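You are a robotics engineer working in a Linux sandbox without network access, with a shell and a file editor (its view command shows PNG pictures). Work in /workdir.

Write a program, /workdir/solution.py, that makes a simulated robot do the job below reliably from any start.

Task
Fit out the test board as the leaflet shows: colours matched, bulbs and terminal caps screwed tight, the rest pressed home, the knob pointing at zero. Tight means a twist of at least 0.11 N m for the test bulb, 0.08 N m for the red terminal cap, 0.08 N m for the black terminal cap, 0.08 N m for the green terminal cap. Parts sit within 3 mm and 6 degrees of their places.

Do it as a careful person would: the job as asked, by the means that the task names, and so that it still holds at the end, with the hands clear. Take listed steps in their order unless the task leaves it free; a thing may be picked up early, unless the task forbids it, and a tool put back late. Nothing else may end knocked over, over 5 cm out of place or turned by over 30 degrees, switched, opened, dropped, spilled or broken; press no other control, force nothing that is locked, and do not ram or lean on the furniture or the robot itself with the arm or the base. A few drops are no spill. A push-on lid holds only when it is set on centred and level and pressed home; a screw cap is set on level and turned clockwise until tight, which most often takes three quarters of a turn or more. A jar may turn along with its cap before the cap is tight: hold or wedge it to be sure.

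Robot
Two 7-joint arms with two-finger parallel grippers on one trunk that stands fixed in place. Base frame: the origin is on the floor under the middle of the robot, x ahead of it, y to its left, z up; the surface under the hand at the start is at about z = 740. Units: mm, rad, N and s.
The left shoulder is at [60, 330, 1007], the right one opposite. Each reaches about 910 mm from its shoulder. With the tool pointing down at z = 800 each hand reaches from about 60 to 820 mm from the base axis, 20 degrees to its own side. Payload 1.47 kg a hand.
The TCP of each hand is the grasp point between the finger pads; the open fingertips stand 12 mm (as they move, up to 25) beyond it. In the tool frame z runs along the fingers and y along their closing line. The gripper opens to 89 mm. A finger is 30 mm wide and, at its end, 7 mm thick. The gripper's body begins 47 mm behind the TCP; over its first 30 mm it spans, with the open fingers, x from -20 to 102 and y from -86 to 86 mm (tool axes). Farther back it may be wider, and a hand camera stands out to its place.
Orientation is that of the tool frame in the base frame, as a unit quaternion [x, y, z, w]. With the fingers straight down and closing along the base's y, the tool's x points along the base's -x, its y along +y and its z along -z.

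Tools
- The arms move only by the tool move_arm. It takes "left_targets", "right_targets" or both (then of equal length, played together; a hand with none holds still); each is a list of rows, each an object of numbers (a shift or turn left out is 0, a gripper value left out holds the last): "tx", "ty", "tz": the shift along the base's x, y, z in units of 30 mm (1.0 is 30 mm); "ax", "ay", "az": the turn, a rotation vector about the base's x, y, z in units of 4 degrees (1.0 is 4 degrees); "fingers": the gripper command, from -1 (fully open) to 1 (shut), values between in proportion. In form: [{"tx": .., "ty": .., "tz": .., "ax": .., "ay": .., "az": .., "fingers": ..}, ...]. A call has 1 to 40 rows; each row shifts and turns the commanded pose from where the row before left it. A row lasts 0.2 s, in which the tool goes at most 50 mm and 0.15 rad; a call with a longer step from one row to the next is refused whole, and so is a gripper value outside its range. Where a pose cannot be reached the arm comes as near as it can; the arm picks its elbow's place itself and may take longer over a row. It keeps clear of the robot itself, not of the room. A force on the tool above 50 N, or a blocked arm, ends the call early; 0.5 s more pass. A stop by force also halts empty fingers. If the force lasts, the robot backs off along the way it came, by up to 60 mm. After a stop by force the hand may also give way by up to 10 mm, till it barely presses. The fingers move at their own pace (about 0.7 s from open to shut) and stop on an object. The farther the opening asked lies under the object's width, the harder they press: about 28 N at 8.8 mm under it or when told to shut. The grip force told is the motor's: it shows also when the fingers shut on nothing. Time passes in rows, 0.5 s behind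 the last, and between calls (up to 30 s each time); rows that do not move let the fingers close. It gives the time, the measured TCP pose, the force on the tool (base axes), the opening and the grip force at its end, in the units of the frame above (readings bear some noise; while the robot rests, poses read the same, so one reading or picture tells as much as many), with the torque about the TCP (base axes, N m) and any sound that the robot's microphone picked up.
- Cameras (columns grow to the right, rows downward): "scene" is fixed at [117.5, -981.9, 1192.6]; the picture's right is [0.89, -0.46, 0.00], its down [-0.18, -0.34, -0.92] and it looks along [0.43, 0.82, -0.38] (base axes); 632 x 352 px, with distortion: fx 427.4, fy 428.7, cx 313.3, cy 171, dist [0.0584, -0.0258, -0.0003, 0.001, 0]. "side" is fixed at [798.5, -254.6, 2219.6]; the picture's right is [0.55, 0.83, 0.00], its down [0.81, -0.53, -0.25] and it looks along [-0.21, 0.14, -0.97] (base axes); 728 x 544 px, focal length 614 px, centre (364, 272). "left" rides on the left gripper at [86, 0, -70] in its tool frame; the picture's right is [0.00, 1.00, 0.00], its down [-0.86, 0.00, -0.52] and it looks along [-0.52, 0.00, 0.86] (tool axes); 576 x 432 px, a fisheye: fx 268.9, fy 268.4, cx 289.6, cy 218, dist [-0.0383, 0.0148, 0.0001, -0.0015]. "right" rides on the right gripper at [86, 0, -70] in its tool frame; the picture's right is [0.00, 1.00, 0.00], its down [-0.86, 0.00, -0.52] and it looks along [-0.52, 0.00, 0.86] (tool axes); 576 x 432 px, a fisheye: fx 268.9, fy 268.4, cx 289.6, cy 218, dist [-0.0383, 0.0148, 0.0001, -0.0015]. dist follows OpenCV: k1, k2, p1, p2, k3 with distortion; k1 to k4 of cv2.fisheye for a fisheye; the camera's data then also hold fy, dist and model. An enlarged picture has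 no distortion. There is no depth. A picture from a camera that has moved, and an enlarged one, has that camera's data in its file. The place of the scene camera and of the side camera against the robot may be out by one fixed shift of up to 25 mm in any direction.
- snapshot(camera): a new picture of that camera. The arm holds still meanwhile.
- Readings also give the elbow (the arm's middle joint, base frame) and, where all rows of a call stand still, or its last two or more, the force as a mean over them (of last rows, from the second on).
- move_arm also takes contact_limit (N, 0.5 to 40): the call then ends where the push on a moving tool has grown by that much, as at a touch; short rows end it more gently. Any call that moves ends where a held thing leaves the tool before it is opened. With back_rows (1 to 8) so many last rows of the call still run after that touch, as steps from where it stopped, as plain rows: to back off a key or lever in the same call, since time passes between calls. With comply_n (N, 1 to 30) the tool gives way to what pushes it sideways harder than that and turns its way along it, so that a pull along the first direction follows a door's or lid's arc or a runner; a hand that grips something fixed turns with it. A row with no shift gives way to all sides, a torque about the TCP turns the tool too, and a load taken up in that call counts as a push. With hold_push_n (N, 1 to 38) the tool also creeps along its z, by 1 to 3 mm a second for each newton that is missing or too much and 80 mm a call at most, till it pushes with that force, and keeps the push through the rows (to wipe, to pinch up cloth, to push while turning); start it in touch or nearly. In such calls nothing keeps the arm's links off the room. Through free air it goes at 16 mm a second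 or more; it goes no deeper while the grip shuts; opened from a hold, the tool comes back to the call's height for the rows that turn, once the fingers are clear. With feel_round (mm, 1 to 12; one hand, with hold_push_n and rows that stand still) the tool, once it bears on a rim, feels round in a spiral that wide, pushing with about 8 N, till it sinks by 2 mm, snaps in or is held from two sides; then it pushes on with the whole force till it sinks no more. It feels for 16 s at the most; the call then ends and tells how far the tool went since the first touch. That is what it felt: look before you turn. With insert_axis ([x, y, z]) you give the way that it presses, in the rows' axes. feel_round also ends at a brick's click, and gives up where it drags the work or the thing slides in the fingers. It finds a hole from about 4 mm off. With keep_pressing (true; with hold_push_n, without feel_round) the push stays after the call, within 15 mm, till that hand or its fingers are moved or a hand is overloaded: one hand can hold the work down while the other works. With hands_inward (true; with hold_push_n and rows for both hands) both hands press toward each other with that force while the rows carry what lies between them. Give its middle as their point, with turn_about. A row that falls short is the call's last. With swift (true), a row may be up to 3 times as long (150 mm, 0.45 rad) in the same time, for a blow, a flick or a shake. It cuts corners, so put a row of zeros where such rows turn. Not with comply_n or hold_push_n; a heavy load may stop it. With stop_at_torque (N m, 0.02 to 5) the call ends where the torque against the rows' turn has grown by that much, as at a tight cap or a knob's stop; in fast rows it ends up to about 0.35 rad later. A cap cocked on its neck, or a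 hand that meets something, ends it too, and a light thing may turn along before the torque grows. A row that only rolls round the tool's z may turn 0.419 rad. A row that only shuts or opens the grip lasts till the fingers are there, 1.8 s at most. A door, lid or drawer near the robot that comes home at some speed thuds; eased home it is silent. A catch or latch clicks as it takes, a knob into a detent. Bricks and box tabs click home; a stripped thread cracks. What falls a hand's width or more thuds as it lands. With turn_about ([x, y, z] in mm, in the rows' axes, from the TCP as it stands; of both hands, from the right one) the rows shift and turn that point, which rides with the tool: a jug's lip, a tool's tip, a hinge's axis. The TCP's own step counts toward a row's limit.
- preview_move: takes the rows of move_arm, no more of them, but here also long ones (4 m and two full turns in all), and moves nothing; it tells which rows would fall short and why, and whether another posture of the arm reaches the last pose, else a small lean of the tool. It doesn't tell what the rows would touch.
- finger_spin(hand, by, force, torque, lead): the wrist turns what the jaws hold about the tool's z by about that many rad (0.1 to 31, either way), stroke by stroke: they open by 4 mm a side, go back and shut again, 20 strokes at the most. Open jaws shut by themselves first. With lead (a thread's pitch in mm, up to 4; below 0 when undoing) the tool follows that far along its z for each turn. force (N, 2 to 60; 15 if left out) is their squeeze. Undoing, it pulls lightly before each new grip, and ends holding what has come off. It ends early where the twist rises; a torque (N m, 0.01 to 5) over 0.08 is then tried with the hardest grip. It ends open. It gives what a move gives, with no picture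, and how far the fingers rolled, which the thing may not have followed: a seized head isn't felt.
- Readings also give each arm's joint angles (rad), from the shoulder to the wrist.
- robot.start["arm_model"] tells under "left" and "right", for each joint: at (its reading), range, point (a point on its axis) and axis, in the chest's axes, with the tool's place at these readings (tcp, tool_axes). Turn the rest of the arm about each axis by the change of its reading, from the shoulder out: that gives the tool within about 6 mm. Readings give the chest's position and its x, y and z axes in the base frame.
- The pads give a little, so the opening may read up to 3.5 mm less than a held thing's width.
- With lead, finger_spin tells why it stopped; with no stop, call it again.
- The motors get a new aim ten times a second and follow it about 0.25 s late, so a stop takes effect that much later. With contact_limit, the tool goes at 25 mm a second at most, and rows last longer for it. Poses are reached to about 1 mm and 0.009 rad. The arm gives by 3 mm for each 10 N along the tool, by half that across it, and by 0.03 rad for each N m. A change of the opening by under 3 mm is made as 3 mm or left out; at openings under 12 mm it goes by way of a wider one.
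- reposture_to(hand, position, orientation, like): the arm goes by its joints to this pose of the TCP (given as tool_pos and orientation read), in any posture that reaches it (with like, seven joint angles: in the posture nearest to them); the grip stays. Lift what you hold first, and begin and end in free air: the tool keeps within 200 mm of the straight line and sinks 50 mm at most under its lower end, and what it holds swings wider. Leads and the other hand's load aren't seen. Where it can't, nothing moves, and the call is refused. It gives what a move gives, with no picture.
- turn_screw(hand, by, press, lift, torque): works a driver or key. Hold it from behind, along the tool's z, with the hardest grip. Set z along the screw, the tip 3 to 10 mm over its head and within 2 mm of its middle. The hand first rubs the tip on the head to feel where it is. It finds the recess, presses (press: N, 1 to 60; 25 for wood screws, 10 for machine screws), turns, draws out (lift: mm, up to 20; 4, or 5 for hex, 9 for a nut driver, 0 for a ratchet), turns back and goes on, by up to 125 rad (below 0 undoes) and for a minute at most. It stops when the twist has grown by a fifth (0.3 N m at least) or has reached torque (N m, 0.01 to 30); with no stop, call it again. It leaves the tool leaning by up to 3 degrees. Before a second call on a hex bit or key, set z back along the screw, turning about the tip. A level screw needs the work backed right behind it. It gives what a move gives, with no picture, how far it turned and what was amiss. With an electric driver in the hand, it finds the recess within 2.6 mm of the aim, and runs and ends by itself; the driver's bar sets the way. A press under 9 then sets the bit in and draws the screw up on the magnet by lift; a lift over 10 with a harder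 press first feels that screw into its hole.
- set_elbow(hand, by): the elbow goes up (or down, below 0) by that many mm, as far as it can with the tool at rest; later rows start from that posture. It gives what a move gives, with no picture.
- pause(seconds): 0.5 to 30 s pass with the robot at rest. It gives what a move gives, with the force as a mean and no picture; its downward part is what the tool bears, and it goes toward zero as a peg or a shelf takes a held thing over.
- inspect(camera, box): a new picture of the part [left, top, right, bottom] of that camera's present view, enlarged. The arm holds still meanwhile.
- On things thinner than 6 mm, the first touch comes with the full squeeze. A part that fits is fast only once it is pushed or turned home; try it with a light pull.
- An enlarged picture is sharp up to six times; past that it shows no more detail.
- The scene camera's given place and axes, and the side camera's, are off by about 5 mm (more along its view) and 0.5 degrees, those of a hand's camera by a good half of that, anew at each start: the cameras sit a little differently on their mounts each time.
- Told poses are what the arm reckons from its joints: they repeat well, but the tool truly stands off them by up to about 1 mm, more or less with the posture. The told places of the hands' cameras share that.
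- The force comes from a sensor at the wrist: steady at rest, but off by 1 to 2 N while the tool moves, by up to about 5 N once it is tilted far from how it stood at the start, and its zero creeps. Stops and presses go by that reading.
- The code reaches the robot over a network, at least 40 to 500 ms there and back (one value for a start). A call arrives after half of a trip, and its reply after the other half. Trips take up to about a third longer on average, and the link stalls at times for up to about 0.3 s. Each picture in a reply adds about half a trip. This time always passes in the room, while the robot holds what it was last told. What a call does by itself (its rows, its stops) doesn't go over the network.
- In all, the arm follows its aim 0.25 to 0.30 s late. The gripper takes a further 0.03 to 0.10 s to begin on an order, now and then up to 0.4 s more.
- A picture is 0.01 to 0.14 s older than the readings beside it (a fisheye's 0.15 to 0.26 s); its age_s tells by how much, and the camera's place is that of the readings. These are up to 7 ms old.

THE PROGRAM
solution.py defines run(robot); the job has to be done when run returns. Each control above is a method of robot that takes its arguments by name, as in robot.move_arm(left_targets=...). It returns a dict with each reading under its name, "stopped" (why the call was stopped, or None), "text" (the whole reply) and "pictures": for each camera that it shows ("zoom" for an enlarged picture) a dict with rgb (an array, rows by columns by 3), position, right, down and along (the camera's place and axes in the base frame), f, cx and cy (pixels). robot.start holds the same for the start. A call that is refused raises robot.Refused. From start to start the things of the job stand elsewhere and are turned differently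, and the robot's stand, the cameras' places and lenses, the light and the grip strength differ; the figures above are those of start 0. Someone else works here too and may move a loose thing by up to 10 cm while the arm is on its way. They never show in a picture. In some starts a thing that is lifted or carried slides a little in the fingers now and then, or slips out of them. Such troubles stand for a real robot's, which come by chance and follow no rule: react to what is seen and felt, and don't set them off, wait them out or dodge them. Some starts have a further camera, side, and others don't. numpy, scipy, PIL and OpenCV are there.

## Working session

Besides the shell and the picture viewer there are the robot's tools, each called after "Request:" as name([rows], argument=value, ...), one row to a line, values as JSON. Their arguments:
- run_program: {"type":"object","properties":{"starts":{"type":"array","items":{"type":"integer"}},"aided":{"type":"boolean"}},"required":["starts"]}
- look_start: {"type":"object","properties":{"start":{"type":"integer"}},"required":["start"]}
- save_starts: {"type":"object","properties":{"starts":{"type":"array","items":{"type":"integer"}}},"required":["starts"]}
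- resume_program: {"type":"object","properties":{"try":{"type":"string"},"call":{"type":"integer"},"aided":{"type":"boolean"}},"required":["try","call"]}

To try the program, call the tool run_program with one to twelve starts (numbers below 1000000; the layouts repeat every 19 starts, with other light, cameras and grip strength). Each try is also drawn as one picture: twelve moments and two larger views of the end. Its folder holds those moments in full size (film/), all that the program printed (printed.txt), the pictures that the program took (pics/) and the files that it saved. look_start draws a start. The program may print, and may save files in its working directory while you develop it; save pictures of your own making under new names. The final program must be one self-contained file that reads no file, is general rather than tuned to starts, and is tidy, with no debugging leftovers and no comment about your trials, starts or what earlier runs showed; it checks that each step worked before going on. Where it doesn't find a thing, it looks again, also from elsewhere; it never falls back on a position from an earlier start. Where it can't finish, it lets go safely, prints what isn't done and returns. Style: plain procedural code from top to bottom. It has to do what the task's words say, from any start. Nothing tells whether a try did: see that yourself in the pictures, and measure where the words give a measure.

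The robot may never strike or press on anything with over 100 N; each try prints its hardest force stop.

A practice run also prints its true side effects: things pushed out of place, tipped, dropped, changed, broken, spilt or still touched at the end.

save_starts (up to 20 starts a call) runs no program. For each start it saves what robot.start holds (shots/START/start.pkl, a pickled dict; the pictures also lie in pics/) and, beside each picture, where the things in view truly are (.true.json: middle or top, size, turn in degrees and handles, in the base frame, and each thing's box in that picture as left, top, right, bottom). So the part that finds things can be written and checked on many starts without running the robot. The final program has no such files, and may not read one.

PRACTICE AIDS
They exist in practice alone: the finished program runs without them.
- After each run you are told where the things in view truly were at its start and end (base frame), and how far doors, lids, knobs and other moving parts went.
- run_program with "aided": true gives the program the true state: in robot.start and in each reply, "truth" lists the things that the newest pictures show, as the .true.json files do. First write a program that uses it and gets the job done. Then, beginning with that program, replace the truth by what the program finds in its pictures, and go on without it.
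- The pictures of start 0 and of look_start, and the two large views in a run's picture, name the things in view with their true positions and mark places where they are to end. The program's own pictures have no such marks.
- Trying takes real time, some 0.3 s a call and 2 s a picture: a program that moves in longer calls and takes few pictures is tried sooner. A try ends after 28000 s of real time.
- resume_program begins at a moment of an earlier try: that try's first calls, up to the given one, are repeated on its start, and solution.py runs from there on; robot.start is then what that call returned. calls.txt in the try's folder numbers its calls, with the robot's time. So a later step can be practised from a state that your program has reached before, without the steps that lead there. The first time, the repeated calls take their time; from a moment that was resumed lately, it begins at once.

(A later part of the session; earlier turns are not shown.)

```bash
cd /workdir && cat dev/src/d_views.py dev/src/f_fit.py dev/src/g_find.py
```

```text
# ---------------------------------------------------------------- pictures

def camera_pose(picture):
    return frame(picture["right"], picture["along"], picture["position"])


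def photo(hand, target, radius):
    """An enlarged picture from a hand's camera of what lies within a radius round a point."""
    lens = world.robot.start["pictures"][hand]
    x, y, z = apply(inverse(tool(hand) @ world.mount[hand] @ world.mount_error[hand]), target)
    off_axis = np.arctan2(np.hypot(x, y), z)
    middle = [lens["cx"], lens["cy"]] + lens["f"] * off_axis * (1 + lens["dist"][0] * off_axis ** 2) * unit([x, y])
    half = np.clip(lens["f"] * np.arctan2(radius, np.linalg.norm([x, y, z])), 40, 150)
    middle = np.clip(middle, half, np.array(lens["rgb"].shape[1::-1]) - half)
    picture = call("inspect", camera=hand, box=[int(v) for v in np.r_[middle - half, middle + half]])["pictures"]["zoom"]
    view = SimpleNamespace(hand=hand, rgb=picture["rgb"], f=picture["f"], told=camera_pose(picture),
                           centre=np.array([picture["cx"], picture["cy"]]),
                           hands={h: (tool(h), max(round(opening(h)), 0)) for h in HANDS})
    record_view(view)  #DBG
    return view


def eye(view):
    return view.told @ world.mount_error[view.hand]


def project(view, points):
    local = apply(inverse(eye(view)), points)
    return view.f * local[..., :2] / np.maximum(local[..., 2:], 1.0) + view.centre


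def onto_level(view, pixels, level):
    """Where the rays of pixels meet a level plane."""
    camera, flat = eye(view), (np.asarray(pixels, float) - view.centre) / view.f
    rays = np.concatenate([flat, np.ones(flat.shape[:-1] + (1,))], -1) @ camera[:3, :3].T
    return camera[:3, 3] + rays * (level - camera[2, 3]) / rays[..., 2:]


def viewpoint(hand, target, direction, distance, outward, pitch):
    """The tool pose whose camera looks at a target along a direction, pitched off the tool's z."""
    place = frame(outward, direction) @ turn(Y, pitch)
    return shift(target - distance * unit(direction) - apply(place, world.mount[hand][:3, 3])) @ place


def look(target, radius, distance, direction=-Z, hands=HANDS, yaw=0):
    """Moves a camera to look at a point, as nearly along the direction as it can, and takes a picture."""
    choices = []
    for hand, tilt, side, spin, pitch in product(hands, (0, 14, 28, 42), range(0, 360, 45), (0, -50, 50), (14, 26, 2)):
        if tilt or not side:
            along = -Z * np.cos(np.radians(tilt)) + heading(side) * np.sin(np.radians(tilt))
            outward = apply(turn(Z, yaw + spin), target - SHOULDER[hand]) * [1, 1, 0]
            cost = (np.degrees(np.arccos(np.clip(along @ unit(direction), -1, 1))) + abs(spin) / 4 + abs(pitch - 14) / 4
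                    + np.linalg.norm(target - tool(hand)[:3, 3]) / 100)
            choices.append((cost, hand, along, outward, pitch))
    tried = 0
    for _, hand, along, outward, pitch in sorted(choices, key=lambda choice: choice[0]):
        place = viewpoint(hand, target, along, distance, outward, pitch)
        q = posture(hand, place)
        if q is not None and fits(hand, place, q, outline(hand, OPEN), ROOMY) and tried < 4:
            tried += 1
            try:
                travel(hand, place, OPEN)
                return photo(hand, target, radius)
            except Setback:
                log("look failed", target)  #DBG
    return None


def survey():
    """Pictures of the whole table from above, each place from two sides."""
    views = []
    for hand in HANDS:
        rest(OTHER[hand])
        for column, y in enumerate((80, 240, 400, 560)):
            for x in (320, 550, 780)[::1 if column % 2 == 0 else -1]:
                views.append(look(np.array([x, SIDE[hand] * y, world.table]), 180, 370, hands=[hand]))
    return [view for view in views if view is not None]


def begin(robot):
    """What is known before anything has been looked at: whatever stands far off may be tall."""
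    world.robot, world.readings, world.sounds = robot, robot.start, []
    world.steps, world.parts, world.held = list(STEPS), [], dict.fromkeys(HANDS)
    world.to_look_at, world.failed_grasps = [], []
    world.mount = {h: inverse(tool(h)) @ camera_pose(robot.start["pictures"][h]) for h in HANDS}
    world.mount_error = {h: np.eye(4) for h in HANDS}
    world.cast = dict.fromkeys(HANDS, (0.0, 0.0))
    world.table = 740.0
    x = MAP_CORNER[0] + CELL * np.arange(MAP_SHAPE[0])
    profile = np.interp(x, [560, 720, 860, 862], [100, 280, 280, 900])
    world.fixtures = np.tile(world.table + profile[:, None], (1, MAP_SHAPE[1])).astype(np.float32)
    redraw()


# ---------------------------------------------------------------- fitting a part's edges to pictures

PROFILE_STEP = 0.2


def hidden(points, camera, body):
    """Which points a convex solid hides from a camera, all in the solid's frame."""
    height = points @ body.planes[:, :3].T + body.planes[:, 3] + 0.05
    rate = (camera - points) @ body.planes[:, :3].T + 1e-9
    crossing = -height / rate
    return np.where(rate < 0, crossing, 0).max(1) < np.where(rate > 0, crossing, 1).min(1)


def visible_edges(kind, place, view):
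    """The numbers of the edge samples that a view shows, and which of those lie on a solid's outline."""
    edges, camera = kind.edges, eye(view)[:3, 3]
    local = apply(inverse(place), camera)
    facing = np.einsum("nfk,nk->nf", edges.faces, local - edges.points) > 0
    rim = facing[:, 0] != facing[:, 1]
    crease = facing.all(1) & ((edges.faces[:, 0] * edges.faces[:, 1]).sum(1) < 0.75)
    chosen = np.flatnonzero(rim | crease)
    for number, body in enumerate(kind.solids):
        chosen = chosen[(edges.solid[chosen] == number) | ~hidden(edges.points[chosen], local, body)]
    for hand_pose, width in view.hands.values():
        if np.linalg.norm(hand_pose[:3, 3] - place[:3, 3]) < 200:
            for body in finger_solids(width):
                points = apply(inverse(hand_pose) @ place, edges.points[chosen])
                chosen = chosen[~hidden(points, apply(inverse(hand_pose), camera), body)]
    pixels = project(view, apply(place, edges.points[chosen]))
    chosen = chosen[((pixels > 4) & (pixels < np.array(view.rgb.shape[1::-1]) - 5)).all(1)]
    return chosen, rim[chosen]


def edge_profiles(kind, place, view, axes, reach):
    """For each visible edge sample: how it moves across its edge for small moves about the axes,
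    how much the picture looks like that edge at each distance across, and its weight."""
    chosen, rim = visible_edges(kind, place, view)
    count = int(reach / PROFILE_STEP)
    if len(chosen) < 5:
        return np.zeros((0, 6)), np.zeros((0, 2 * count + 1)), np.zeros(0)
    edges = kind.edges
    points = apply(place, edges.points[chosen])
    pixels = project(view, points)
    scale = view.f / apply(inverse(eye(view)), points)[:, 2:]
    along = project(view, apply(place, edges.points[chosen] + edges.along[chosen])) - pixels
    weight = edges.length[chosen] * np.minimum(np.linalg.norm(along / scale, axis=1), 1)
    along = unit(along)
    across = along[:, ::-1] * [1, -1]
    outward = project(view, apply(place, edges.points[chosen] + edges.faces[chosen].sum(1))) - pixels
    across *= np.where((across * outward).sum(1, keepdims=True) < 0, -1, 1)
    moves = [project(view, apply(axes @ small_move(change) @ inverse(axes), points)) - pixels for change in np.eye(6)]
    slopes = np.einsum("jnk,nk->nj", moves, across / scale)

    blur = max(0.2 * float(np.median(scale)), 0.8)
    smooth = cv2.GaussianBlur(np.float32(view.rgb), (0, 0), blur)
    line = pixels[:, None] + PROFILE_STEP * np.arange(-count, count + 1)[:, None] * (scale * across)[:, None]

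    def tone_at(offset):
        where = np.float32(line + offset[:, None])
        return tones(view, cv2.remap(smooth, where, None, cv2.INTER_LINEAR, borderMode=cv2.BORDER_REPLICATE))

    sharp, skew = (np.linalg.norm((tone_at(blur * way) - tone_at(-blur * way)) * [1.5, 1.5, 1], axis=-1)
                   for way in (across, along))
    crest = sharp / (cv2.dilate(sharp, np.ones((1, 7))) + 1e-6)
    score = crest ** 2 * sharp ** 2 / (sharp ** 2 + 2 * skew ** 2 + 0.07 ** 2)
    tone = tone_at(0 * across)
    step_out = np.r_[np.ones(7), 0, -np.ones(7)][None] / 14
    for number, body in enumerate(kind.solids):
        own = rim & (edges.solid[chosen] == number)
        if own.any():
            score[own] += cv2.filter2D(np.float64(likeness(tone[own], body.colour)), -1, step_out)
        if body.colour != kind.colour:
            weight[own] *= 1.5
    return slopes, score, weight


def refine(kind, place, sights, axes, spread):
    """The pose near this one whose edges fit the pictures best, and how well they fit.

    Each sight is a view and the pose, in that view, of the frame in which place and axes are given.
    The spread tells how far the pose may be off along and about the axes, in mm and degrees.
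    """
    random = np.random.default_rng(0)
    spread, total, fit = np.array(spread, float), np.zeros(6), 0.0
    for share in (1, 0.5, 0.2):
        reach = min(2.5 * share * (spread[:3].max() + spread[3:].max() / 3), 12) + 2
        slopes, score, weight = (np.concatenate(a) for a in zip(*(
            edge_profiles(kind, base @ place, view, base @ axes, reach) for view, base in sights)))
        if weight.sum() < 15:
            return place, 0.0
        weight, rows = weight / weight.sum(), np.arange(len(weight))
        mean, scatter = np.zeros(6), np.diag(spread * share)
        for softness in (0.6, 0.5, 0.4, 0.3, 0.3, 0.2, 0.2, 0.15):
            soft = cv2.GaussianBlur(score, (21, 1), softness * (0.5 + share) / PROFILE_STEP)
            trials = mean + random.standard_normal((900 if softness == 0.6 else 250, 6)) @ scatter.T
            columns = np.clip((trials @ slopes.T / PROFILE_STEP + soft.shape[1] / 2).astype(int), 0, soft.shape[1] - 1)
            fits_of_trials = soft[rows, columns] @ weight
            best = np.argsort(0.008 * (((total + trials) / spread) ** 2).sum(1) - fits_of_trials)[:25]
            scatter = np.linalg.cholesky(1.3 * np.cov(trials[best].T) + np.diag((0.01 * spread) ** 2))
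            mean, fit = trials[best[:12]].mean(0), fits_of_trials[best[:12]].mean()
        place, total = axes @ small_move(mean) @ inverse(axes) @ place, total + mean
    return place, float(fit)


def best_roll(kind, place, sights, axes, spread):
    """Like refine, for a capacitor whose pins may stand at any angle about its axis."""
    place, _ = refine(kind, place, sights, axes, spread)
    about_axis = place @ shift(kind.middle)
    trials = [refine(kind, place @ turn(Z, roll), sights, about_axis, (0.3, 0.3, 0.5, 0.5, 0.5, 14))
              for roll in range(0, 180, 36)]
    return max(trials, key=lambda trial: trial[1])


def aim_pointer(place, view):
    """The knob's pose turned about its axis so that its x follows the white line on its top."""
    x, y = np.mgrid[-14.5:14.6:0.25, -14.5:14.6:0.25]
    top = np.stack([x, y, np.full(x.shape, KNOB.top)], -1)
    grey = cv2.remap(np.float32(view.rgb.mean(2)), np.float32(project(view, apply(place, top))), None, cv2.INTER_LINEAR)
    grey, spots = grey[np.hypot(x, y) < 14.5], top[np.hypot(x, y) < 14.5]
    line = spots[grey > (np.median(grey) + np.percentile(grey, 98)) / 2]
    along = np.linalg.eigh(np.cov(line.T))[1][:, -1]
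    return place @ frame(along * np.sign(along @ line.mean(0)), Z)


# ---------------------------------------------------------------- finding the loose parts

PATCH_STEP = 1.25


def cast_onto(view, points, level):
    """Where points appear on a level plane as seen from a view's camera."""
    camera = eye(view)[:3, 3]
    rays = points - camera
    return camera[:2] + rays[:, :2] * (camera[2] - level) / np.maximum(-rays[:, 2:], 15)


def shows(view, point, radius):
    """Whether a view takes in all that lies within a radius of a point."""
    pixels = project(view, point + radius * np.array([X, Y, -X, -Y]))
    return bool(((pixels > 0) & (pixels < view.rgb.shape[1::-1])).all())


def evidence(view, spot, reach, known):
    """The colours round a spot, seen from above, and where they tell nothing: off the table and at known bodies."""
    half = int((reach + 95) / PATCH_STEP)
    corner, shape = spot[:2] - half * PATCH_STEP, (2 * half + 1,) * 2
    rgb = overhead(view, view.rgb, corner, shape, PATCH_STEP, spot[2])
    usable = paint(np.zeros(shape, np.uint8), (cast_onto(view, world.table_top, spot[2]) - corner)[:, ::-1] / PATCH_STEP, 1)
    fingers = [apply(place, body.points) for place, width in view.hands.values() for body in finger_solids(width)]
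    for body in world.clutter + fingers + [apply(part.pose, part.kind.corners) for part in known]:
        paint(usable, (cast_onto(view, body, spot[2]) - corner)[:, ::-1] / PATCH_STEP, 0)
    usable = np.float32(cv2.erode(usable, np.ones((3, 3))) * np.isfinite(rgb[..., 0]))
    tone = tones(view, np.nan_to_num(rgb))
    return SimpleNamespace(view=view, corner=corner, level=spot[2], usable=usable,
                           colour=lru_cache(None)(lambda colour: np.float32(likeness(tone, colour) * usable)))


def match(kind, place, patches_seen, reach):
    """Slides a part's silhouettes over the patches. Gives the best pose, its score in square mm of
    matching colour, that score's share of the area in view, and the share of the area that is in view."""
    count = int(reach / PATCH_STEP)
    score, layers = np.zeros((2 * count + 1,) * 2, np.float32), []
    for patch in patches_seen:
        outlines = [(cast_onto(patch.view, apply(place, body.points), patch.level) - patch.corner) / PATCH_STEP
                    for body in kind.solids]
        low = np.maximum(np.vstack(outlines).min(0).astype(int), count)
        high = np.minimum(np.vstack(outlines).max(0).astype(int) + 2, len(patch.usable) - count)
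        if (high - low).min() < 2:
            continue
        masks = {body.colour: np.zeros(high - low, np.float32) for body in kind.solids}
        for body, points in zip(kind.solids, outlines):
            paint(masks[body.colour], (points - low)[:, ::-1], 1)
        window = np.s_[low[0] - count:high[0] + count, low[1] - count:high[1] + count]
        for colour, mask in masks.items():
            colours = patch.colour(colour)[window]
            if colour != kind.colour:
                mask, colours = mask * (1 - masks[kind.colour]), np.maximum(colours, -0.3)
            score += cv2.matchTemplate(colours, mask, cv2.TM_CCORR)
            layers.append((patch.usable[window], mask))
    i, j = np.unravel_index(score.argmax(), score.shape)
    in_view = sum((usable[i:i + len(mask), j:j + mask.shape[1]] * mask).sum() for usable, mask in layers)
    return SimpleNamespace(kind=kind, pose=shift(PATCH_STEP * np.array([i - count, j - count, 0])) @ place,
                           score=score.max() * PATCH_STEP ** 2 / len(patches_seen), share=score.max() / (in_view + 1),
                           in_view=in_view / (sum(mask.sum() for _, mask in layers) + 1))


def middle(part):
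    return apply(part.pose, part.kind.middle)


def laid(kind, attitude, spot, level):
    """The pose of a part in this attitude, with its middle over a spot and its lowest point at a level."""
    lowest = apply(attitude, kind.corners)[:, 2].min()
    return shift([*(spot[:2] - apply(attitude, kind.middle)[:2]), level - lowest]) @ attitude


def resting_poses(kind, spot):
    """The ways in which a part may stand or lie at a spot."""
    at_rack = min([-cv2.pointPolygonTest(np.float32(rack[::2, :2]), spot[:2].tolist(), True) for rack in world.racks] + [99])
    levels = [0] * bool(at_rack > -25) + [RACK_HEIGHT] * bool(at_rack < 10)
    ways = []
    if kind.family in ("knob", "lens", "cap"):
        ways += [(np.eye(4), level) for level in levels]
    else:
        rolls = (0, 90) if kind.family == "capacitor" else (0,)
        ways += [(turn(Z, yaw) @ turn(Y, kind.lying) @ turn(Z, roll), level)
                 for yaw, roll, level in product(range(0, 360, 15), rolls, levels)]
        if at_rack < 15:
            yaws = (0,) if kind.family in ("bulb", "capacitor") else range(0, 180, 15)
            ways += [(turn(Z, yaw), 4.5 if kind is BULB else RACK_HEIGHT + kind.bottom) for yaw in yaws]
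    return [laid(kind, attitude, spot, world.table + level) for attitude, level in ways]


def level_axes(part):
    """Axes through a part's middle: z up, x along the part if it lies."""
    return frame(part.pose[:3, 2] if abs(part.pose[2, 2]) < 0.9 else part.pose[:3, 0], Z, middle(part))


def settle(part, views, spread=(2, 2, 0.3, 0.5, 0.5, 6)):
    """A part's pose fitted to the views, and how well it fits."""
    fit_pose = best_roll if part.kind.family == "capacitor" else refine
    return fit_pose(part.kind, part.pose, [(view, np.eye(4)) for view in views], level_axes(part), spread)


def check_leaning(part, views):
    """Takes a lying part as leaning on something if that fits the views clearly better."""
    if len(views) > 1 and abs(part.pose[2, 2]) < 0.9:
        place, fit = settle(part, views, (2, 2, 4, 6, 10, 4))
        log("    leaning", part.kind.name, part.fit, fit, apart(part.pose, place))  #DBG
        if fit > part.fit + 0.08:
            part.pose, part.fit = place, fit


def views_of(views, spot, radius, most=3):
    """The views that show a spot most nearly from above."""
    showing = [view for view in views if shows(view, spot, radius)] or [view for view in views if shows(view, spot, 0)]
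    return sorted(showing, key=lambda view: -unit(eye(view)[:3, 3] - spot)[2])[:most]


def matches(kinds, views, spot, reach, known):
    """Kinds and poses whose silhouettes match the colours round a spot, those that explain most first."""
    patches_seen, found = [evidence(view, spot, reach, known) for view in views_of(views, spot, 30)], []
    for kind in kinds if patches_seen else ():
        rough = sorted((match(kind, place, patches_seen, reach) for place in resting_poses(kind, spot)), key=lambda f: -f.score)
        found += [match(kind, f.pose, patches_seen, 5) for f in rough[:16]]
    return sorted((f for f in found if f.share > 0.35 and f.in_view > 0.35 and f.score > 90
                   and all(np.linalg.norm(middle(f) - middle(part)) > 15 for part in known)), key=lambda f: -f.score)


def explanations(kinds, views, spot, reach, known):
    """What the largest thing round a spot may be, as kinds with poses, the likeliest first."""
    found = matches(kinds, views, spot, reach, known)
    if found:
        found = matches(kinds, views, np.r_[middle(found[0])[:2], spot[2]], found[0].kind.radius, known)
    distinct = []
    for f in found:
        if (f.score > 0.65 * found[0].score and np.linalg.norm((middle(f) - middle(found[0]))[:2]) < found[0].kind.radius
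                and not any(f.kind is g.kind and f.pose[:3, 2] @ g.pose[:3, 2] > 0.85 for g in distinct)):
            distinct.append(f)
    for f in distinct[:5]:
        f.pose, f.fit = settle(f, views_of(views, middle(f), f.kind.radius))
        f.merit = f.fit * np.sqrt(f.score / found[0].score)
        log("    maybe", f.kind.name, middle(f), "axis", f.pose[:3, 2], "score", float(f.score), float(f.share), float(f.in_view), "fit", f.fit, "merit", float(f.merit))  #DBG
    return sorted(distinct[:5], key=lambda f: -f.merit)


def spots_of(views, colour):
    """Where the views show a colour on the open table: spots, each with how far the colour reaches round it."""
    open_table = footprint(world.table_top) & (world.fixtures < world.table + RACK_HEIGHT + 1)
    images = [likeness(tones(view, view.rgb), colour) for view in views]
    mask = np.any([mosaic(views, images, world.table + level) > 0.2 for level in (10, 30, 55)], axis=0)
    for patch in patches(opened(~opened(~mask, 3) & open_table, 4), 90):
        tiles = np.maximum(np.ceil(np.ptp(patch, axis=0) / 80), 1)
        tile_of = np.minimum((patch - patch.min(0)) // (np.ptp(patch, axis=0) / tiles + 0.01), tiles - 1) @ [100, 1]
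        for points in (patch[tile_of == tile] for tile in np.unique(tile_of)):
            yield np.r_[(points.min(0) + points.max(0)) / 2, world.table + 12], np.ptp(points, axis=0).max() / 2 + 4


def detect(views, kinds, known):
    """The parts of these kinds, each kind as often as it is listed, that the views show besides the known ones."""
    things, chosen = [], []
    for colour in sorted({kind.colour for kind in kinds}):
        alike = [kind for kind in KINDS if kind.colour == colour and any(kind is k for k in kinds)]
        for spot, reach in spots_of(views, colour):
            for _ in range(3):
                thing = explanations(alike, views, spot, reach, known + [thing[0] for thing in things])
                for part in thing[:1]:
                    check_leaning(part, views_of(views, middle(part), part.kind.radius))
                if not thing or thing[0].fit < 0.45:
                    break
                things.append(thing)
    ranked = sorted(((part.fit * part.share * part.merit / thing[0].merit, number, part)
                     for number, thing in enumerate(things) for part in thing if part.fit > 0.45), key=lambda r: -r[0])
    for _, number, part in ranked:
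        if things[number] and sum(p.kind is part.kind for p in chosen) < sum(k is part.kind for k in kinds):
            things[number] = None
            if part.kind is KNOB:
                part.pose = aim_pointer(part.pose, views_of(views, middle(part), KNOB.radius)[0])
            chosen.append(SimpleNamespace(kind=part.kind, pose=part.pose, fit=part.fit, grip={}, done=False, setbacks=0))
            log("  found", part.kind.name, middle(part), "axis", part.pose[:3, 2], "share", float(part.share), "fit", part.fit)  #DBG
    return chosen
```

```bash
cd /workdir && cat dev/src/h_plan.py dev/src/e_scene.py
```

```text
# ---------------------------------------------------------------- choosing grasps and places
# A grasp's use is "axial" (from the top, ready to set the part in), "side" (by the shank, camera toward the
# pins, ready to pass it on) or "carry" (anyhow, only to lay it elsewhere). A grip is a part's pose in the tool frame.

STANDOFF = 65.0
SIDEWAYS = frame(-Z, -X)
FROM_ABOVE = frame(X, -Z)
LENGTHWISE = frame(Y, -X)
FINGER_ROOM = ((18, 4, 0), (12, 2, 3), (14, 0, 6), (7, 2, 9), (5, 0, 16))  # spare opening, margin, cost


def gripped(kind, tips):
    """The grip and the opening when the middle of the fingertips has this pose in the part's frame."""
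    x, y, z = apply(inverse(tips), kind.points).T
    y = y[(np.abs(x) < 15) & (z < 0) & (z > -40)]
    if len(y) < 3:
        raise Setback("too little of the " + kind.name + " is left to take hold of")
    return inverse(tips @ shift([0, (y.max() + y.min()) / 2, -tip(np.ptp(y))])), np.ptp(y)


def facing(kind, place, direction):
    """The roll about a part's axis, as far as its shape is the same, that turns its x toward a direction."""
    x, y, _ = direction @ place[:3, :3]
    degrees = np.degrees(np.arctan2(y, x))
    return turn(Z, degrees if kind.round else 180 * round(degrees / 180))


def squared(part):
    """A part's pose with x up if it lies, and ahead if it stands."""
    return part.pose @ facing(part.kind, part.pose, Z if abs(part.pose[2, 2]) < 0.9 else X)


def attitudes(kind, use):
    """Orientations of the tool in a part's frame, each with a cost."""
    rolls = [turn(Z, roll) for roll in range(0, 360, 12 if kind.round else 180 if use == "side" else 90)]
    if use == "axial":
        return [(0, roll @ FROM_ABOVE) for roll in rolls]
    if use == "side":
        return [(6 + abs(pitch) / 2, roll @ SIDEWAYS @ turn(Y, pitch)) for roll in rolls for pitch in (0, -10, 10)]
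    return ([(0, roll @ SIDEWAYS @ turn(Y, pitch)) for roll in rolls for pitch in range(0, 360, 12)]
            + [(20 if kind is BULB else 8, turn(Z, roll) @ LENGTHWISE @ turn(Z, flip))
               for roll in range(0, 360, 12) for flip in (0, 180) if kind.family != "lens"])


def footholds(kind, use, attitude):
    """Poses of the fingertips in a part's frame, each with a cost, the cheapest first."""
    if use == "axial":
        return [(rise, shift((kind.hold + rise) * Z) @ attitude) for rise in (0, 2.5, 5)]
    heights = [kind.shank - 15] if use == "side" else kind.waists
    spots = product(enumerate(heights), (0,) if use == "side" else (0, -7, 7, -11.5, 11.5), (9, 6.5, 4.4, 3))
    return sorted(((2 * k + abs(across) / 3 + 12 / depth, shift(height * Z) @ attitude @ shift([across, 0, depth]))
                   for (k, height), across, depth in spots), key=lambda foothold: foothold[0])


def finger_room(place, width):
    """The cost and the opening with which the fingers can come to a pose and shut there, or None."""
    shut = apply(place, pad_points(round(width))) - 1.2 * Z
    if free(shut, 0):
        for spare, margin, cost in FINGER_ROOM:
            if free(shut, margin) and free(apply(place, hand_points(round(width + spare))) - 1.2 * Z, margin):
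                return cost, min(width + spare, OPEN)
    return None


def effort(hand, place, before):
    """How hard it is for an arm to work at a pose, coming from the one before it; None if it cannot."""
    q = posture(hand, place)
    if q is None or posture(hand, before, q) is None or not fits(hand, place, q, PALM_POINTS, 4):
        return None
    return 4 * strain(q) + 2 * max(1.3 - q[3], 0) + 0.2 * abs(q[6])


def grasps(hand, part, use):
    """Yields the grasps of one use with which a hand can take a part, the more upright ones first."""
    own, options = squared(part), []
    for cost, attitude in attitudes(part.kind, use):
        _, closing, along = (own @ attitude)[2, :3]
        tilt, skew = np.degrees(np.arccos(np.clip(-along, -1, 1))), np.degrees(np.arcsin(min(abs(closing), 1)))
        if tilt < 62 and skew < 36:
            options.append((cost + tilt / 4 + skew / 3, attitude))
    for cost, attitude in sorted(options, key=lambda option: option[0]):
        if posture(hand, pose((own @ attitude)[:3, :3], middle(part)) @ shift(-25 * Z)) is None:
            continue
        best = None
        for extra, tips in footholds(part.kind, use, attitude):
            if (best is None or cost + extra < best.cost) and apply(own @ tips, [15 * X, -15 * X])[:, 2].min() > world.table + 1.2:
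                grip, width = gripped(part.kind, tips)
                tried = any(close(own @ inverse(grip), failed, 5, 8) for failed in world.failed_grasps)
                room = None if tried else finger_room(own @ inverse(grip), width)
                if room is not None and (best is None or cost + extra + room[0] < best.cost):
                    best = SimpleNamespace(part=part, hand=hand, use=use, tool=inverse(grip), width=width,
                                           gap=room[1], cost=cost + extra + room[0])
        if best is not None:
            place = own @ best.tool
            work = effort(hand, place, place @ shift(-STANDOFF * Z))
            if work is not None:
                best.cost += work
                yield best


def grip_of(grasp):
    return inverse(squared(grasp.part) @ grasp.tool) @ grasp.part.pose


def next_seat(kind):
    return world.board @ next(seat for step_kind, seat in world.steps if step_kind is kind)


def seating(kind, hand, grip, width):
    """The cost and the part's pose for the easiest way to bring a part so gripped to its seat, or None."""
    options = []
    for roll in range(0, 360, {"knob": 360, "bulb": 30, "lens": 30, "cap": 30}.get(kind.family, 180)):
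        seat = next_seat(kind) @ turn(Z, roll)
        place = seat @ inverse(grip)
        room, work = finger_room(place, width), effort(hand, place, shift(50 * Z) @ place)
        if room is not None and work is not None:
            options.append((room[0] + work, seat))
    return min(options, key=lambda option: option[0], default=None)


def setting_hands(kind):
    """The hands that can set a part in once it has been passed to them, with the cost."""
    grip, width = gripped(kind, shift((kind.shank + 2.5) * Z) @ FROM_ABOVE)
    ways = {hand: seating(kind, hand, grip, width) for hand in HANDS}
    return {hand: way[0] for hand, way in ways.items() if way is not None}


def direct_grasp(part, setters):
    """The best grasp that brings a part to its seat without laying it down again, or None."""
    options = []
    for hand, cost in setters.items():
        options += [(cost + grasp.cost, grasp) for grasp in islice(grasps(OTHER[hand], part, "side"), 3)]
        for grasp in islice(grasps(hand, part, "axial"), 30):
            way = seating(part.kind, hand, grip_of(grasp), grasp.width)
            if way is not None:
                options.append((way[0] + grasp.cost, grasp))
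    return min(options, key=lambda option: option[0], default=(0, None))[1]


def clearings(kind, near):
    """Bare spots on the table, the roomy ones that both arms reach first."""
    bare = (world.heights[0] < world.table + 0.5) & footprint(world.table_top)
    room = CELL * cv2.distanceTransform(np.uint8(bare), cv2.DIST_L2, 5)[::7, ::7].ravel()
    spots = MAP_CORNER + CELL * np.indices(MAP_SHAPE)[:, ::7, ::7].reshape(2, -1).T
    reach = np.max([np.linalg.norm(spots - SHOULDER[hand][:2], axis=1) for hand in HANDS], axis=0)
    edge = spots[:, 0] - world.table_top[:, 0].min()
    cost = (np.maximum(kind.radius + 25 - room, 0) + np.maximum(reach - 620, 0) / 4 + np.maximum(65 - edge, 0) / 2
            + np.linalg.norm(spots - near[:2], axis=1) / 100)
    chosen = []
    for k in np.argsort(cost + 1000 * (room < 0.6 * kind.radius + 12))[:600]:
        if all(np.linalg.norm(spots[k] - spot) > 25 for spot in chosen):
            chosen.append(spots[k])
    return chosen[:40]


def better_place(kind, hand, grip, width, near):
    """A pose on the bare table where a hand can lay a part so gripped and from where it can go to its seat."""
    setters, best = setting_hands(kind), None
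    toward_wrist = facing(kind, grip, -Z)
    ways = [turn(Y, kind.lying) @ turn(Z, 180) @ inverse(toward_wrist)] + [np.eye(4)] * bool(kind.small)
    for count, spot in enumerate(clearings(kind, near)):
        if best is not None and best[0] < 12 + 2 * count:
            break
        for attitude, yaw in product(ways, range(0, 360, 30)):
            rest_pose = laid(kind, turn(Z, yaw) @ attitude, spot, world.table)
            place = rest_pose @ inverse(grip)
            if place[2, 2] > -0.4 or not free(apply(rest_pose, kind.points[::3]) + 0.5 * Z, 8):
                continue
            room = finger_room(shift(0.5 * Z) @ place, width)
            work = None if room is None else effort(hand, place, shift(45 * Z) @ place)
            onward = None if work is None else direct_grasp(SimpleNamespace(kind=kind, pose=rest_pose), setters)
            if onward is not None and (best is None or count + room[0] + work + onward.cost < best[0]):
                best = count + room[0] + work + onward.cost, rest_pose
    return None if best is None else best[1]


def carrying_grasp(part):
    """The best grasp with which a part can be moved to a better place, or None."""
    options = [grasp for hand in HANDS for grasp in islice(grasps(hand, part, "carry"), 12)]
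    for grasp in sorted(options, key=lambda grasp: grasp.cost)[:8]:
        if better_place(part.kind, grasp.hand, grip_of(grasp), grasp.width, middle(part)) is not None:
            return grasp
    return None


def loose_parts(kind=None):
    return [part for part in world.parts if part.pose is not None and not part.done and (kind is None or part.kind is kind)]


def best_grasp(part, setters):
    """The best grasp of a part: one that leads straight to its seat, unless moving it first is much easier."""
    direct = direct_grasp(part, setters)
    carrying = carrying_grasp(part) if direct is None or direct.cost > 20 else None
    if carrying is not None:
        carrying.cost += 18
    return min(filter(None, (direct, carrying)), key=lambda grasp: grasp.cost, default=None)


def choose_grasp(kind):
    """The grasp with which to go on: of a part of this kind if at all possible, else of one that is in its way."""
    wanted, options = loose_parts(kind), []
    redraw(wanted)
    setters = setting_hands(kind)
    for part in wanted:
        redraw([part])
        options.append(best_grasp(part, setters))
    if any(options):
        return min(filter(None, options), key=lambda grasp: grasp.cost)
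    for part, neighbour in product(wanted, loose_parts()):
        if neighbour is not part and np.linalg.norm(middle(part) - middle(neighbour)) < 130:
            redraw([part, neighbour])
            if best_grasp(part, setters):
                redraw([neighbour])
                grasp = carrying_grasp(neighbour)
                if grasp is not None:
                    return grasp
    return None


# ---------------------------------------------------------------- colours

# Bounds of log(red / green), log(green / blue) and log brightness.
COLOURS = {"table": ((0.2, 0.56), (-0.05, 0.23), (0, 9)),
           "cream": ((-0.06, 0.12), (0.09, 0.3), (4.7, 9)),
           "wood": ((0.06, 0.42), (0.24, 0.7), (0, 9)),
           "black": ((-0.16, 0.19), (-0.16, 0.19), (0, 4.9)),
           "white": ((-0.15, 0.18), (-0.15, 0.18), (4.55, 9)),
           "metal": ((-0.16, 0.2), (-0.16, 0.19), (0, 9)),
           "brass": ((-0.05, 0.55), (0.24, 2), (0, 9)),
           "red": ((0.56, 3), (-0.1, 0.42), (0, 9)),
           "orange": ((0.12, 1.2), (0.4, 3), (0, 9)),
           "yellow": ((-0.15, 0.24), (0.43, 3), (0, 9)),
           "green": ((-3, -0.22), (0.15, 2), (0, 9)),
           "blue": ((-2, -0.1), (-2, -0.12), (0, 9))}
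TABLE_TONE = (0.37, 0.09)


def tones(view, rgb):
    red, green, blue = np.moveaxis(np.log(rgb[..., :3] + np.float32(4)), -1, 0)
    cast = world.cast[view.hand]
    return np.stack([red - green - cast[0], green - blue - cast[1], (red + green + blue) / 3], -1)


def likeness(tone, colour):
    """From 1, well within the colour's bounds, to -1, well outside them."""
    low, high = np.float32(COLOURS[colour]).T
    inside = np.minimum(tone - low, high - tone) / np.float32([0.05, 0.05, 0.15])
    return np.clip(np.minimum(np.minimum(inside[..., 0], inside[..., 1]), inside[..., 2]), -1, 1)


def balance_colours(views):
    """Measures each camera's colour cast on the table top."""
    for hand in HANDS:
        world.cast[hand] = (0.0, 0.0)
        tone = np.vstack([tones(v, v.rgb[::8, ::8]).reshape(-1, 3) for v in views if v.hand == hand])
        world.cast[hand] = (np.median(tone[likeness(tone, "table") > 0, :2], axis=0) - TABLE_TONE).tolist()


def overhead(view, image, corner, shape, step, level):
    """A view's image laid onto a level grid whose rows run along x; NaN where it shows nothing."""
    lens = np.array([[view.f, 0, view.centre[0]], [0, view.f, view.centre[1]], [0, 0, 1]])
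    grid = np.array([[0, step, corner[0]], [step, 0, corner[1]], [0, 0, level], [0, 0, 1]])
    return cv2.warpPerspective(np.float32(image), lens @ inverse(eye(view))[:3] @ grid, shape[::-1],
                               flags=cv2.INTER_LINEAR | cv2.WARP_INVERSE_MAP, borderValue=(np.nan,) * 4)


def mosaic(views, images, level, combine=np.add):
    """The views' images over the whole map: their mean, or their least or greatest; -1 where none shows."""
    total, count = np.zeros(MAP_SHAPE, np.float32), np.zeros(MAP_SHAPE, np.float32)
    for view, image in zip(views, images):
        layer = overhead(view, image, MAP_CORNER, MAP_SHAPE, CELL, level)
        shown = np.isfinite(layer)
        total = np.where(shown, np.where(count > 0, combine(total, layer), layer), total)
        count += shown
    return np.where(count > 0, total / (np.maximum(count, 1) if combine is np.add else 1), -1)


def colour_mosaic(views, colour, level, combine=np.add):
    return mosaic(views, (likeness(tones(v, v.rgb), colour) for v in views), level, combine)


def patches(mask, least_area):
    """The connected patches of a map, largest first, each as its points' x and y."""
    count, labels, stats, _ = cv2.connectedComponentsWithStats(np.uint8(mask))
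    return [np.float32(MAP_CORNER + CELL * np.argwhere(labels == k))
            for k in sorted(range(1, count), key=lambda k: -stats[k, 4]) if stats[k, 4] * CELL ** 2 >= least_area]


def paint(image, points, value):
    """Fills the convex hull of points given as column and row."""
    hull = cv2.convexHull(np.int32(np.clip(points, -8000, 8000) * 16))
    return cv2.fillConvexPoly(image, hull, value, shift=4)


def footprint(points):
    return paint(np.zeros(MAP_SHAPE, np.uint8), (points[:, 1::-1] - MAP_CORNER[::-1]) / CELL, 1) > 0


def opened(mask, size):
    return cv2.morphologyEx(np.uint8(mask), cv2.MORPH_OPEN, np.ones((size, size))) > 0


# ---------------------------------------------------------------- the board and the cameras

def find_board(views):
    """Roughly: where a cream rectangle of the board's size fits best."""
    cream = np.float32(colour_mosaic(views, "cream", world.table + BOARD_HEIGHT))
    best = -np.inf
    for yaw in range(-20, 21, 2):
        pattern = np.zeros((200, 240), np.float32)
        for grow, value in ((14, -1), (0, 1)):
            corners = apply(turn(Z, yaw), box((-108 - grow, 108 + grow), (-178 - grow, 178 + grow), (0,)))
            paint(pattern, corners[:, 1::-1] / CELL + [120, 100], value)
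        score = cv2.matchTemplate(cream, pattern, cv2.TM_CCORR)
        if score.max() > best:
            best, spot = score.max(), np.unravel_index(score.argmax(), score.shape)
            middle = MAP_CORNER + CELL * np.add(spot, [100, 120])
            world.board = shift([*middle, world.table + BOARD_HEIGHT]) @ turn(Z, yaw)


def peak(score):
    """Where a map is highest, to a fraction of a cell."""
    i, j = np.add(np.unravel_index(score[1:-1, 1:-1].argmax(), np.subtract(score.shape, 2)), 1)
    return [i, j] + np.clip([(a - c) / (2 * min(a + c - 2 * b, -1e-9))
                             for a, b, c in (score[i - 1:i + 2, j], score[i, j - 1:j + 2])], -1, 1)


def find_holes(view, reach):
    """The board's empty holes in a view, as their numbers and pixels."""
    step, places, scores = 0.25, apply(world.board, HOLES), {}
    pattern = -np.float32(np.clip(2.2 - step * np.hypot(*np.mgrid[-18:19, -18:19]), 0, 0.4))
    count = int(reach / step)
    grey = view.rgb.mean(2)
    for number, place in enumerate(places):
        patch = overhead(view, grey, place[:2] - step * (count + 18), (2 * count + 37,) * 2, step, place[2])
        if np.isfinite(patch).all():
            scores[number] = cv2.matchTemplate(patch, pattern, cv2.TM_CCOEFF_NORMED)
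    if len(scores) < 8:
        return [], []
    near = np.hypot(*(np.moveaxis(np.indices((2 * count + 1,) * 2), 0, -1) - peak(sum(scores.values()))).T).T < 8
    numbers = [n for n, score in scores.items() if score[near].max() > 0.6]
    spots = [places[n] + [*(step * (peak(np.where(near, scores[n], -1)) - count)), 0] for n in numbers]
    return numbers, project(view, np.reshape(spots, (-1, 3)))


def small_move(change):
    """The pose for three shifts in mm and a rotation vector in degrees."""
    return pose(Rotation.from_rotvec(np.radians(change[3:])).as_matrix(), change[:3])


def true_up(views):
    """Fits the board's pose and the cameras' mounting errors to the holes; the arms may stand a little off."""
    rough, values = world.board, np.zeros(16)
    for reach in (10, 4):
        seen = [(view, *find_holes(view, reach)) for view in views]
        seen = [sight for sight in seen if len(sight[1]) >= 8]
        if min(sum(sight[0].hand == hand for sight in seen) for hand in HANDS) < 2:
            return False

        def misfit(values):
            world.board = rough @ small_move(np.r_[values[:3], 0, 0, values[3]])
            world.mount_error = {"left": small_move(values[4:10]), "right": small_move(values[10:16])}
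            pixels = [(project(view, apply(world.board, HOLES[numbers]) + off) - spots).ravel() / 0.4
                      for (view, numbers, spots), off in zip(seen, values[16:].reshape(-1, 3))]
            return np.concatenate(pixels + [values[16:] / 0.4, values[2:3] / 0.7,
                                            values[4:16] / np.tile([3, 3, 3, 0.4, 0.4, 0.4], 2)])

        fit = least_squares(misfit, np.r_[values[:16], np.zeros(3 * len(seen))], loss="soft_l1", max_nfev=30)
        values, error = fit.x, np.median(np.abs(misfit(fit.x)))
        log("true_up", len(seen), sum(len(s[1]) for s in seen), error, world.board[:3, 3], values[3:16], np.abs(values[16:]).max())  #DBG
    world.table = world.board[2, 3] - BOARD_HEIGHT
    return error < 1.5


# ---------------------------------------------------------------- the other fixtures

RACK_HEIGHT = 16.0
LEAFLET_HEIGHT = 275.0
LEAFLET_SLOPE = 2.2


def prism(corners, low, high):
    return np.array([(x, y, z) for x, y in corners for z in (low, high)])


def find_leaflet(views, on_table):
    """The ends of the leaflet's foot: the straight near edge of the large white patch, left end last."""
    white = colour_mosaic(views, "white", world.table, np.maximum) > 0
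    bare = colour_mosaic(views, "table", world.table, np.maximum) > 0
    x = MAP_CORNER[0] + CELL * np.arange(MAP_SHAPE[0])[:, None]
    found = patches(opened(white & ~bare & on_table & (x > world.board[0, 3] + 120), 5), 15000)
    if not found:
        return None
    front = np.array([(found[0][found[0][:, 1] == y, 0].min(), y) for y in np.unique(found[0][:, 1])])
    lines = [np.polyfit(*front[[k, k + 40]].T[::-1], 1) for k in range(0, len(front) - 40, 3)]
    on_line = max((np.abs(np.polyval(line, front[:, 1]) - front[:, 0]) < 3 for line in lines), key=np.sum)
    line = np.polyfit(*front[on_line].T[::-1], 1)
    return np.array([[np.polyval(line, y), y, world.table] for y in front[on_line, 1][[0, -1]]])


def map_fixtures(views):
    """Finds the table's edges, the racks and the leaflet, and draws them and the board into the map of heights."""
    table = patches(opened(colour_mosaic(views, "table", world.table) > 0.3, 5), 3000)
    (near, right), (far, left) = np.percentile(np.vstack(table), [0.02, 99.98], axis=0)
    world.table_top = box((near, far), (right, left), (world.table,))
    on_table = footprint(world.table_top)
    world.clutter = [apply(world.board, body) for body in BOARD_BODIES]
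    rim = footprint(apply(world.board, box((-121, 121), (-191, 191), (0,))))
    wood = ~opened(colour_mosaic(views, "wood", world.table + RACK_HEIGHT - 1) < 0.4, 5)
    world.racks = []
    ground = np.moveaxis(np.indices(MAP_SHAPE), 0, -1) * CELL + MAP_CORNER
    fixtures = np.where(ground[..., 0] > far - 10, world.table + 900, world.table)
    foot = find_leaflet(views, on_table)
    if foot is not None:
        along, width = unit(foot[1] - foot[0]), np.linalg.norm(foot[1] - foot[0])
        leaflet = frame(np.cross(along, Z), Z, foot[0])
        back, across = np.moveaxis((ground - foot[0, :2]) @ leaflet[:2, :2], -1, 0)
        covered = (back > -2) & (across > -4) & (across < width + 4)
        rise = np.clip(LEAFLET_SLOPE * (back + 4), 0, LEAFLET_HEIGHT)
        fixtures = np.maximum(fixtures, world.table + covered * rise)
        sheet = [(-2, 0), (LEAFLET_HEIGHT / LEAFLET_SLOPE, LEAFLET_HEIGHT), (230, LEAFLET_HEIGHT), (230, 0)]
        world.clutter.append(apply(leaflet, [(x, y, z) for x, z in sheet for y in (-4, width + 4)]))
        wood &= ~covered
    for patch in patches(opened(wood & on_table & ~rim, 15), 4000):
        world.racks.append(prism(cv2.boxPoints(cv2.minAreaRect(patch)), world.table, world.table + RACK_HEIGHT))
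    for body in world.clutter[:len(BOARD_BODIES)] + world.racks:
        fixtures = np.maximum(fixtures, footprint(body) * body[:, 2].max())
    world.fixtures = np.float32(fixtures)
    log("table", near, far, right, left, "leaflet", None if foot is None else foot[:, :2].ravel(), "racks", [np.r_[r.mean(0)[:2], np.ptp(r, axis=0)[:2]] for r in world.racks])  #DBG
    redraw()


def get_bearings():
    """Surveys the table, finds the board, trues up the cameras on it and maps the fixtures. Gives the views."""
    views = survey()
    balance_colours(views)
    find_board(views)
    map_fixtures(views)
    close_ups = []
    for distance in (200, 250):
        holes = apply(world.board, HOLES.mean(0))
        for hand in HANDS[::-1]:
            outward = unit((holes - SHOULDER[hand]) * [1, 1, 0])
            for yaw, lean in ((-110, 0 * Z), (-40, 0.5 * np.cross(outward, Z)), (0, 0.5 * outward), (110, 0 * Z)):
                close_ups.append(look(holes, 105, distance, lean - Z, [hand], yaw))
            rest(hand)
        if true_up(views + [view for view in close_ups if view is not None]):
            map_fixtures(views)
            return views
    raise Setback("the board was not found")
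```

```bash
cd /workdir && cat dev/dbg.py dev/dry.py dev/fake.py dev/lg.sh dev/ev.py dev/build.py; ls dev runs
```

```text
import pickle, traceback, time, os
np.set_printoptions(precision=2, suppress=True, linewidth=200)
DBG = SimpleNamespace(file=None, views=[], calls=0, events=[])


def log(*words):
    if DBG.file is None:
        DBG.file = open("log.txt" if os.path.basename(os.getcwd()) != "workdir" else "/tmp/log.txt", "w", buffering=1)
    t = getattr(world, "readings", {}).get("time", 0)
    print(f"[{DBG.calls} {t:.0f}]", *[f"{w:.2f}" if isinstance(w, float) else w for w in words], file=DBG.file)


def record(name, arguments, reply):
    DBG.calls += 1
    extra = " | ".join(l for l in reply["text"].split("\n") if not l.startswith(("left_", "right_", "chest", "time", "left joints", "right joints")))
    if name != "inspect" and (extra.strip() or name not in ("move_arm", "reposture_to") or len(arguments) > 1 and name == "move_arm"):
        hand = arguments.get("hand") or ("left" if "left_targets" in arguments else "right")
        log("   >", name, hand, {k: v for k, v in arguments.items() if "targets" not in k and k not in ("hand", "like", "position", "orientation", "insert_axis")}, tool(hand)[:3, 3], "F", reply.get(hand + "_ft_force"),
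            "w", opening(hand), extra.replace("; the commanded pose now lies on the row's line, as far along as the tool got", "")[:260])


def record_view(view):
    view.call = DBG.calls
    view.number = len(DBG.views)
    DBG.views.append(SimpleNamespace(**{k: v for k, v in vars(view).items() if k != "rgb"}))


def event(name, **data):
    with open("events.pkl" if os.path.basename(os.getcwd()) != "workdir" else "/tmp/events.pkl", "ab") as f:
        pickle.dump(dict(name=name, call=DBG.calls, **data), f)


job = run


def run(robot):
    try:
        job(robot)
    except Exception:
        log(traceback.format_exc())
        print(traceback.format_exc()[-600:])
    pickle.dump(dict(views=DBG.views, mount=world.mount, mount_error=world.mount_error), open("views.pkl", "wb"))
    print("cpu", round(time.process_time()))
"""dry run of the whole job on saved scenes with a kinematic robot and perfect perception"""
import sys; sys.path.insert(0,'/workdir/dev')
from topview import *
from fake import Fake
import time
class F(Fake):
    verbose=False
    def move_arm(s,**k):
        r=super().move_arm(**k); r['text']=''
        if 'feel_round' in k:
            h=[h for h in S.HANDS if h+'_targets' in k][0]; s.put(h,S.shift(-(W.held[h].kind.entry+2)*S.Z)@s.pose(h)); r['text']='heard: snap'
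        elif 'hold_push_n' in k: r['text']=''
        return r
    def finger_spin(s,hand,**k): s.r=dict(s.r,text='rose to the torque'); s.n+=1; return s.r
def shuts_on(h,w): W.robot.r[h+'_width']=w; W.readings=W.robot.r; return True
S.shuts_on=shuts_on
S.refine=S.best_roll=lambda kind,place,*a:(place,1.0)
S.aim_pointer=lambda p,v:p
S.press_home=lambda h,k,seat:(S.withdraw(h,45*S.Z),0)[1]
S.event=lambda *a,**k:None
for n in map(int,sys.argv[1:]):
    S.DBG.file=open(f'/tmp/dry{n}.txt','w',buffering=1)
    robot=F(n); S.begin(robot); load_scene(n); t=time.time(); truth_parts=list(W.parts)
    def stock(v):
        for p in truth_parts:
            if not any(p is q for q in W.parts) and p.pose is not None: W.parts.append(p)
        S.redraw()
    S.take_stock=stock
    for p in W.parts: p.fit=1.0
    bad=[]
    while W.steps:
        if not S.fit_part(W.steps[0][0]): bad.append(W.steps[0][0].name)
        W.steps.pop(0)
    for h in S.HANDS: S.rest(h)
    print(n,'calls',robot.n,'time',round(robot.r['time']),'cpu',round(time.time()-t),bad,flush=True)
"""kinematic stand-in robot for dry runs"""
import pickle,numpy as np,sys
sys.path.insert(0,'/workdir')
import solution as S
from scipy.spatial.transform import Rotation
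class Fake:
    class Refused(Exception): pass
    def __init__(s,n):
        s.start=pickle.load(open(f'/workdir/shots/{n}/start.pkl','rb')); s.r={k:v for k,v in s.start.items() if k!='pictures'}; s.r['text']=''; s.r['stopped']=None; s.n=0
    def pose(s,h): return S.pose(Rotation.from_quat(s.r[h+'_orientation']).as_matrix(),s.r[h+'_tool_pos'])
    def put(s,h,T):
        q=S.posture(h,T,np.array(s.r[h+'_joint angles']))
        if q is None: print('fake: unreachable',h,T[:3,3]); return
        s.r[h+'_tool_pos']=T[:3,3].copy(); s.r[h+'_orientation']=Rotation.from_matrix(T[:3,:3]).as_quat(); s.r[h+'_joint angles']=q
    def move_arm(s,**k):
        s.r=dict(s.r); s.n+=1
        for h in S.HANDS:
            for row in k.get(h+'_targets',[]):
                d=np.array([row.get(a,0) for a in('tx','ty','tz')])*30; w=np.radians([4*row.get(a,0) for a in('ax','ay','az')])
                assert np.linalg.norm(d)<=50 and np.linalg.norm(w)<=.15,(d,w)
                T=s.pose(h)
                if d.any() or w.any(): s.put(h,S.pose(Rotation.from_rotvec(w).as_matrix()@T[:3,:3],T[:3,3]+d))
                if 'fingers' in row: s.r[h+'_width']=(1-row['fingers'])*44.5
                s.r['time']+=.2
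        s.r['time']+=.8
        return s.r
    def reposture_to(s,hand,position,orientation,like):
        s.r=dict(s.r); s.n+=1; s.r[hand+'_tool_pos']=np.array(position); s.r[hand+'_orientation']=np.array(orientation); s.r[hand+'_joint angles']=np.array(like); s.r['time']+=3.5
        return s.r
    def set_elbow(s,hand,by): s.r=dict(s.r); s.put(hand,s.pose(hand)); return s.r
    def inspect(s,camera,box):
        c=s.pose(camera)@S.world.mount[camera]
        if s.verbose: print(camera,box,c[:3,3].round(),s.pose(camera)[:3,2].round(2),round(s.r['time']))
        return dict(s.r,pictures={'zoom':dict(rgb=None,f=500,cx=288,cy=288,position=c[:3,3],right=c[:3,0],along=c[:3,2])})
    verbose=True
if __name__=='__main__':
    S.run(Fake(int(sys.argv[1]))); print(open('/tmp/log.txt').read())
#!/bin/bash
grep -vE "swing|maybe|leaning|found|stock|true_up" $1/log.txt | sed -e 's/stopped in row [0-9]* ([a-z]* hand): //; s/the force on the tool changed by as much as was asked/TOUCH/; s/; the commanded pose is now the measured one//; s/it sank and bears again, or is held from two sides/SANK/; s/the [a-z]* tool went since the first touch/went/; s/> move_arm//; s/.contact_limit.: /cl/; s/.hold_push_n.: /push/; s/.feel_round.: /feel/; s/stops so far: [0-9]*, the hardest at [0-9]* N//; s/  */ /g' | cut -c1-200
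import sys; sys.path.insert(0,'/workdir/dev')
from data import *
K={k.name:k for k in S.KINDS}
def events(run):
    out=[]
    with open(run+'/events.pkl','rb') as f:
        while True:
            try: out.append(pickle.load(f))
            except EOFError: return out
def setup(run):
    V=load(run); files=sorted(glob.glob(run+'/pics/*_zoom.png'),key=lambda f:int(f.split('/')[-1].split('_')[0]))
    def get(k):
        V[k].rgb=cv2.imread(files[k])[:,:,::-1].copy(); return V[k]
    me=W.mount_error; W.cast={}; S.balance_colours([get(k) for k in range(24)]); W.mount_error=me
    return get
def label(im,t): cv2.putText(im,t,(2,11),0,0.38,(255,255,0),1,cv2.LINE_AA); return im
if __name__=='__main__':
    run,size,cols=sys.argv[1],int(sys.argv[2]),int(sys.argv[3]); get=setup(run); calls=[int(a) for a in sys.argv[4:]]
    ims=[label(draw(get(k),K[e['kind']],e['pose'],size),f"{e['call']} {e['name']} {e['fit']:.2f}") for e in events(run) if e['call'] in calls for k in e['views']]
    mont(ims,cols,'/workdir/pics/a.png')
import sys,glob,re
final='final' in sys.argv
s=''.join(open(f).read() for f in sorted(glob.glob('/workdir/dev/src/*.py')))
if final: s=''.join(l for l in s.splitlines(True) if '#DBG' not in l)
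else:
    for a in sys.argv[1:]: s+='\n\n'+open(a).read()
    s+=open('/workdir/dev/dbg.py').read()
open('/workdir/solution.py','w').write(s)
compile(s,'solution.py','exec'); print(len(s.splitlines()),'lines')
dev:
ba.py
build.py
cal0.pkl
cam0.py
data.py
dbg.py
dry.py
e1.py
ev.py
evaldet.py
evalplan.py
fake.py
kin.py
lg.sh
mont.py
scene0.pkl
scene1.pkl
scene10.pkl
scene11.pkl
scene12.pkl
scene13.pkl
scene14.pkl
scene15.pkl
scene16.pkl
scene17.pkl
scene18.pkl
scene2.pkl
scene3.pkl
scene4.pkl
scene5.pkl
scene6.pkl
scene7.pkl
scene8.pkl
scene9.pkl
shapefit.py
show.py
src
topview.py
x0.py
x1.py

runs:
002_start1
003_start0
004_start0
005_start0
006_start0
006_start1
006_start22
007_start0
008_start0
009_start0
010_start0
011_start14
011_start3
011_start4
012_start0
012_start1
012_start2
012_start3
012_start4
012_start5
012_start6
012_start7
012_start8
012_start9
013_start10
013_start11
013_start12
013_start13
013_start14
013_start15
013_start16
013_start17
013_start18
013_start4
013_start8
014_start0
014_start3
014_start5
```

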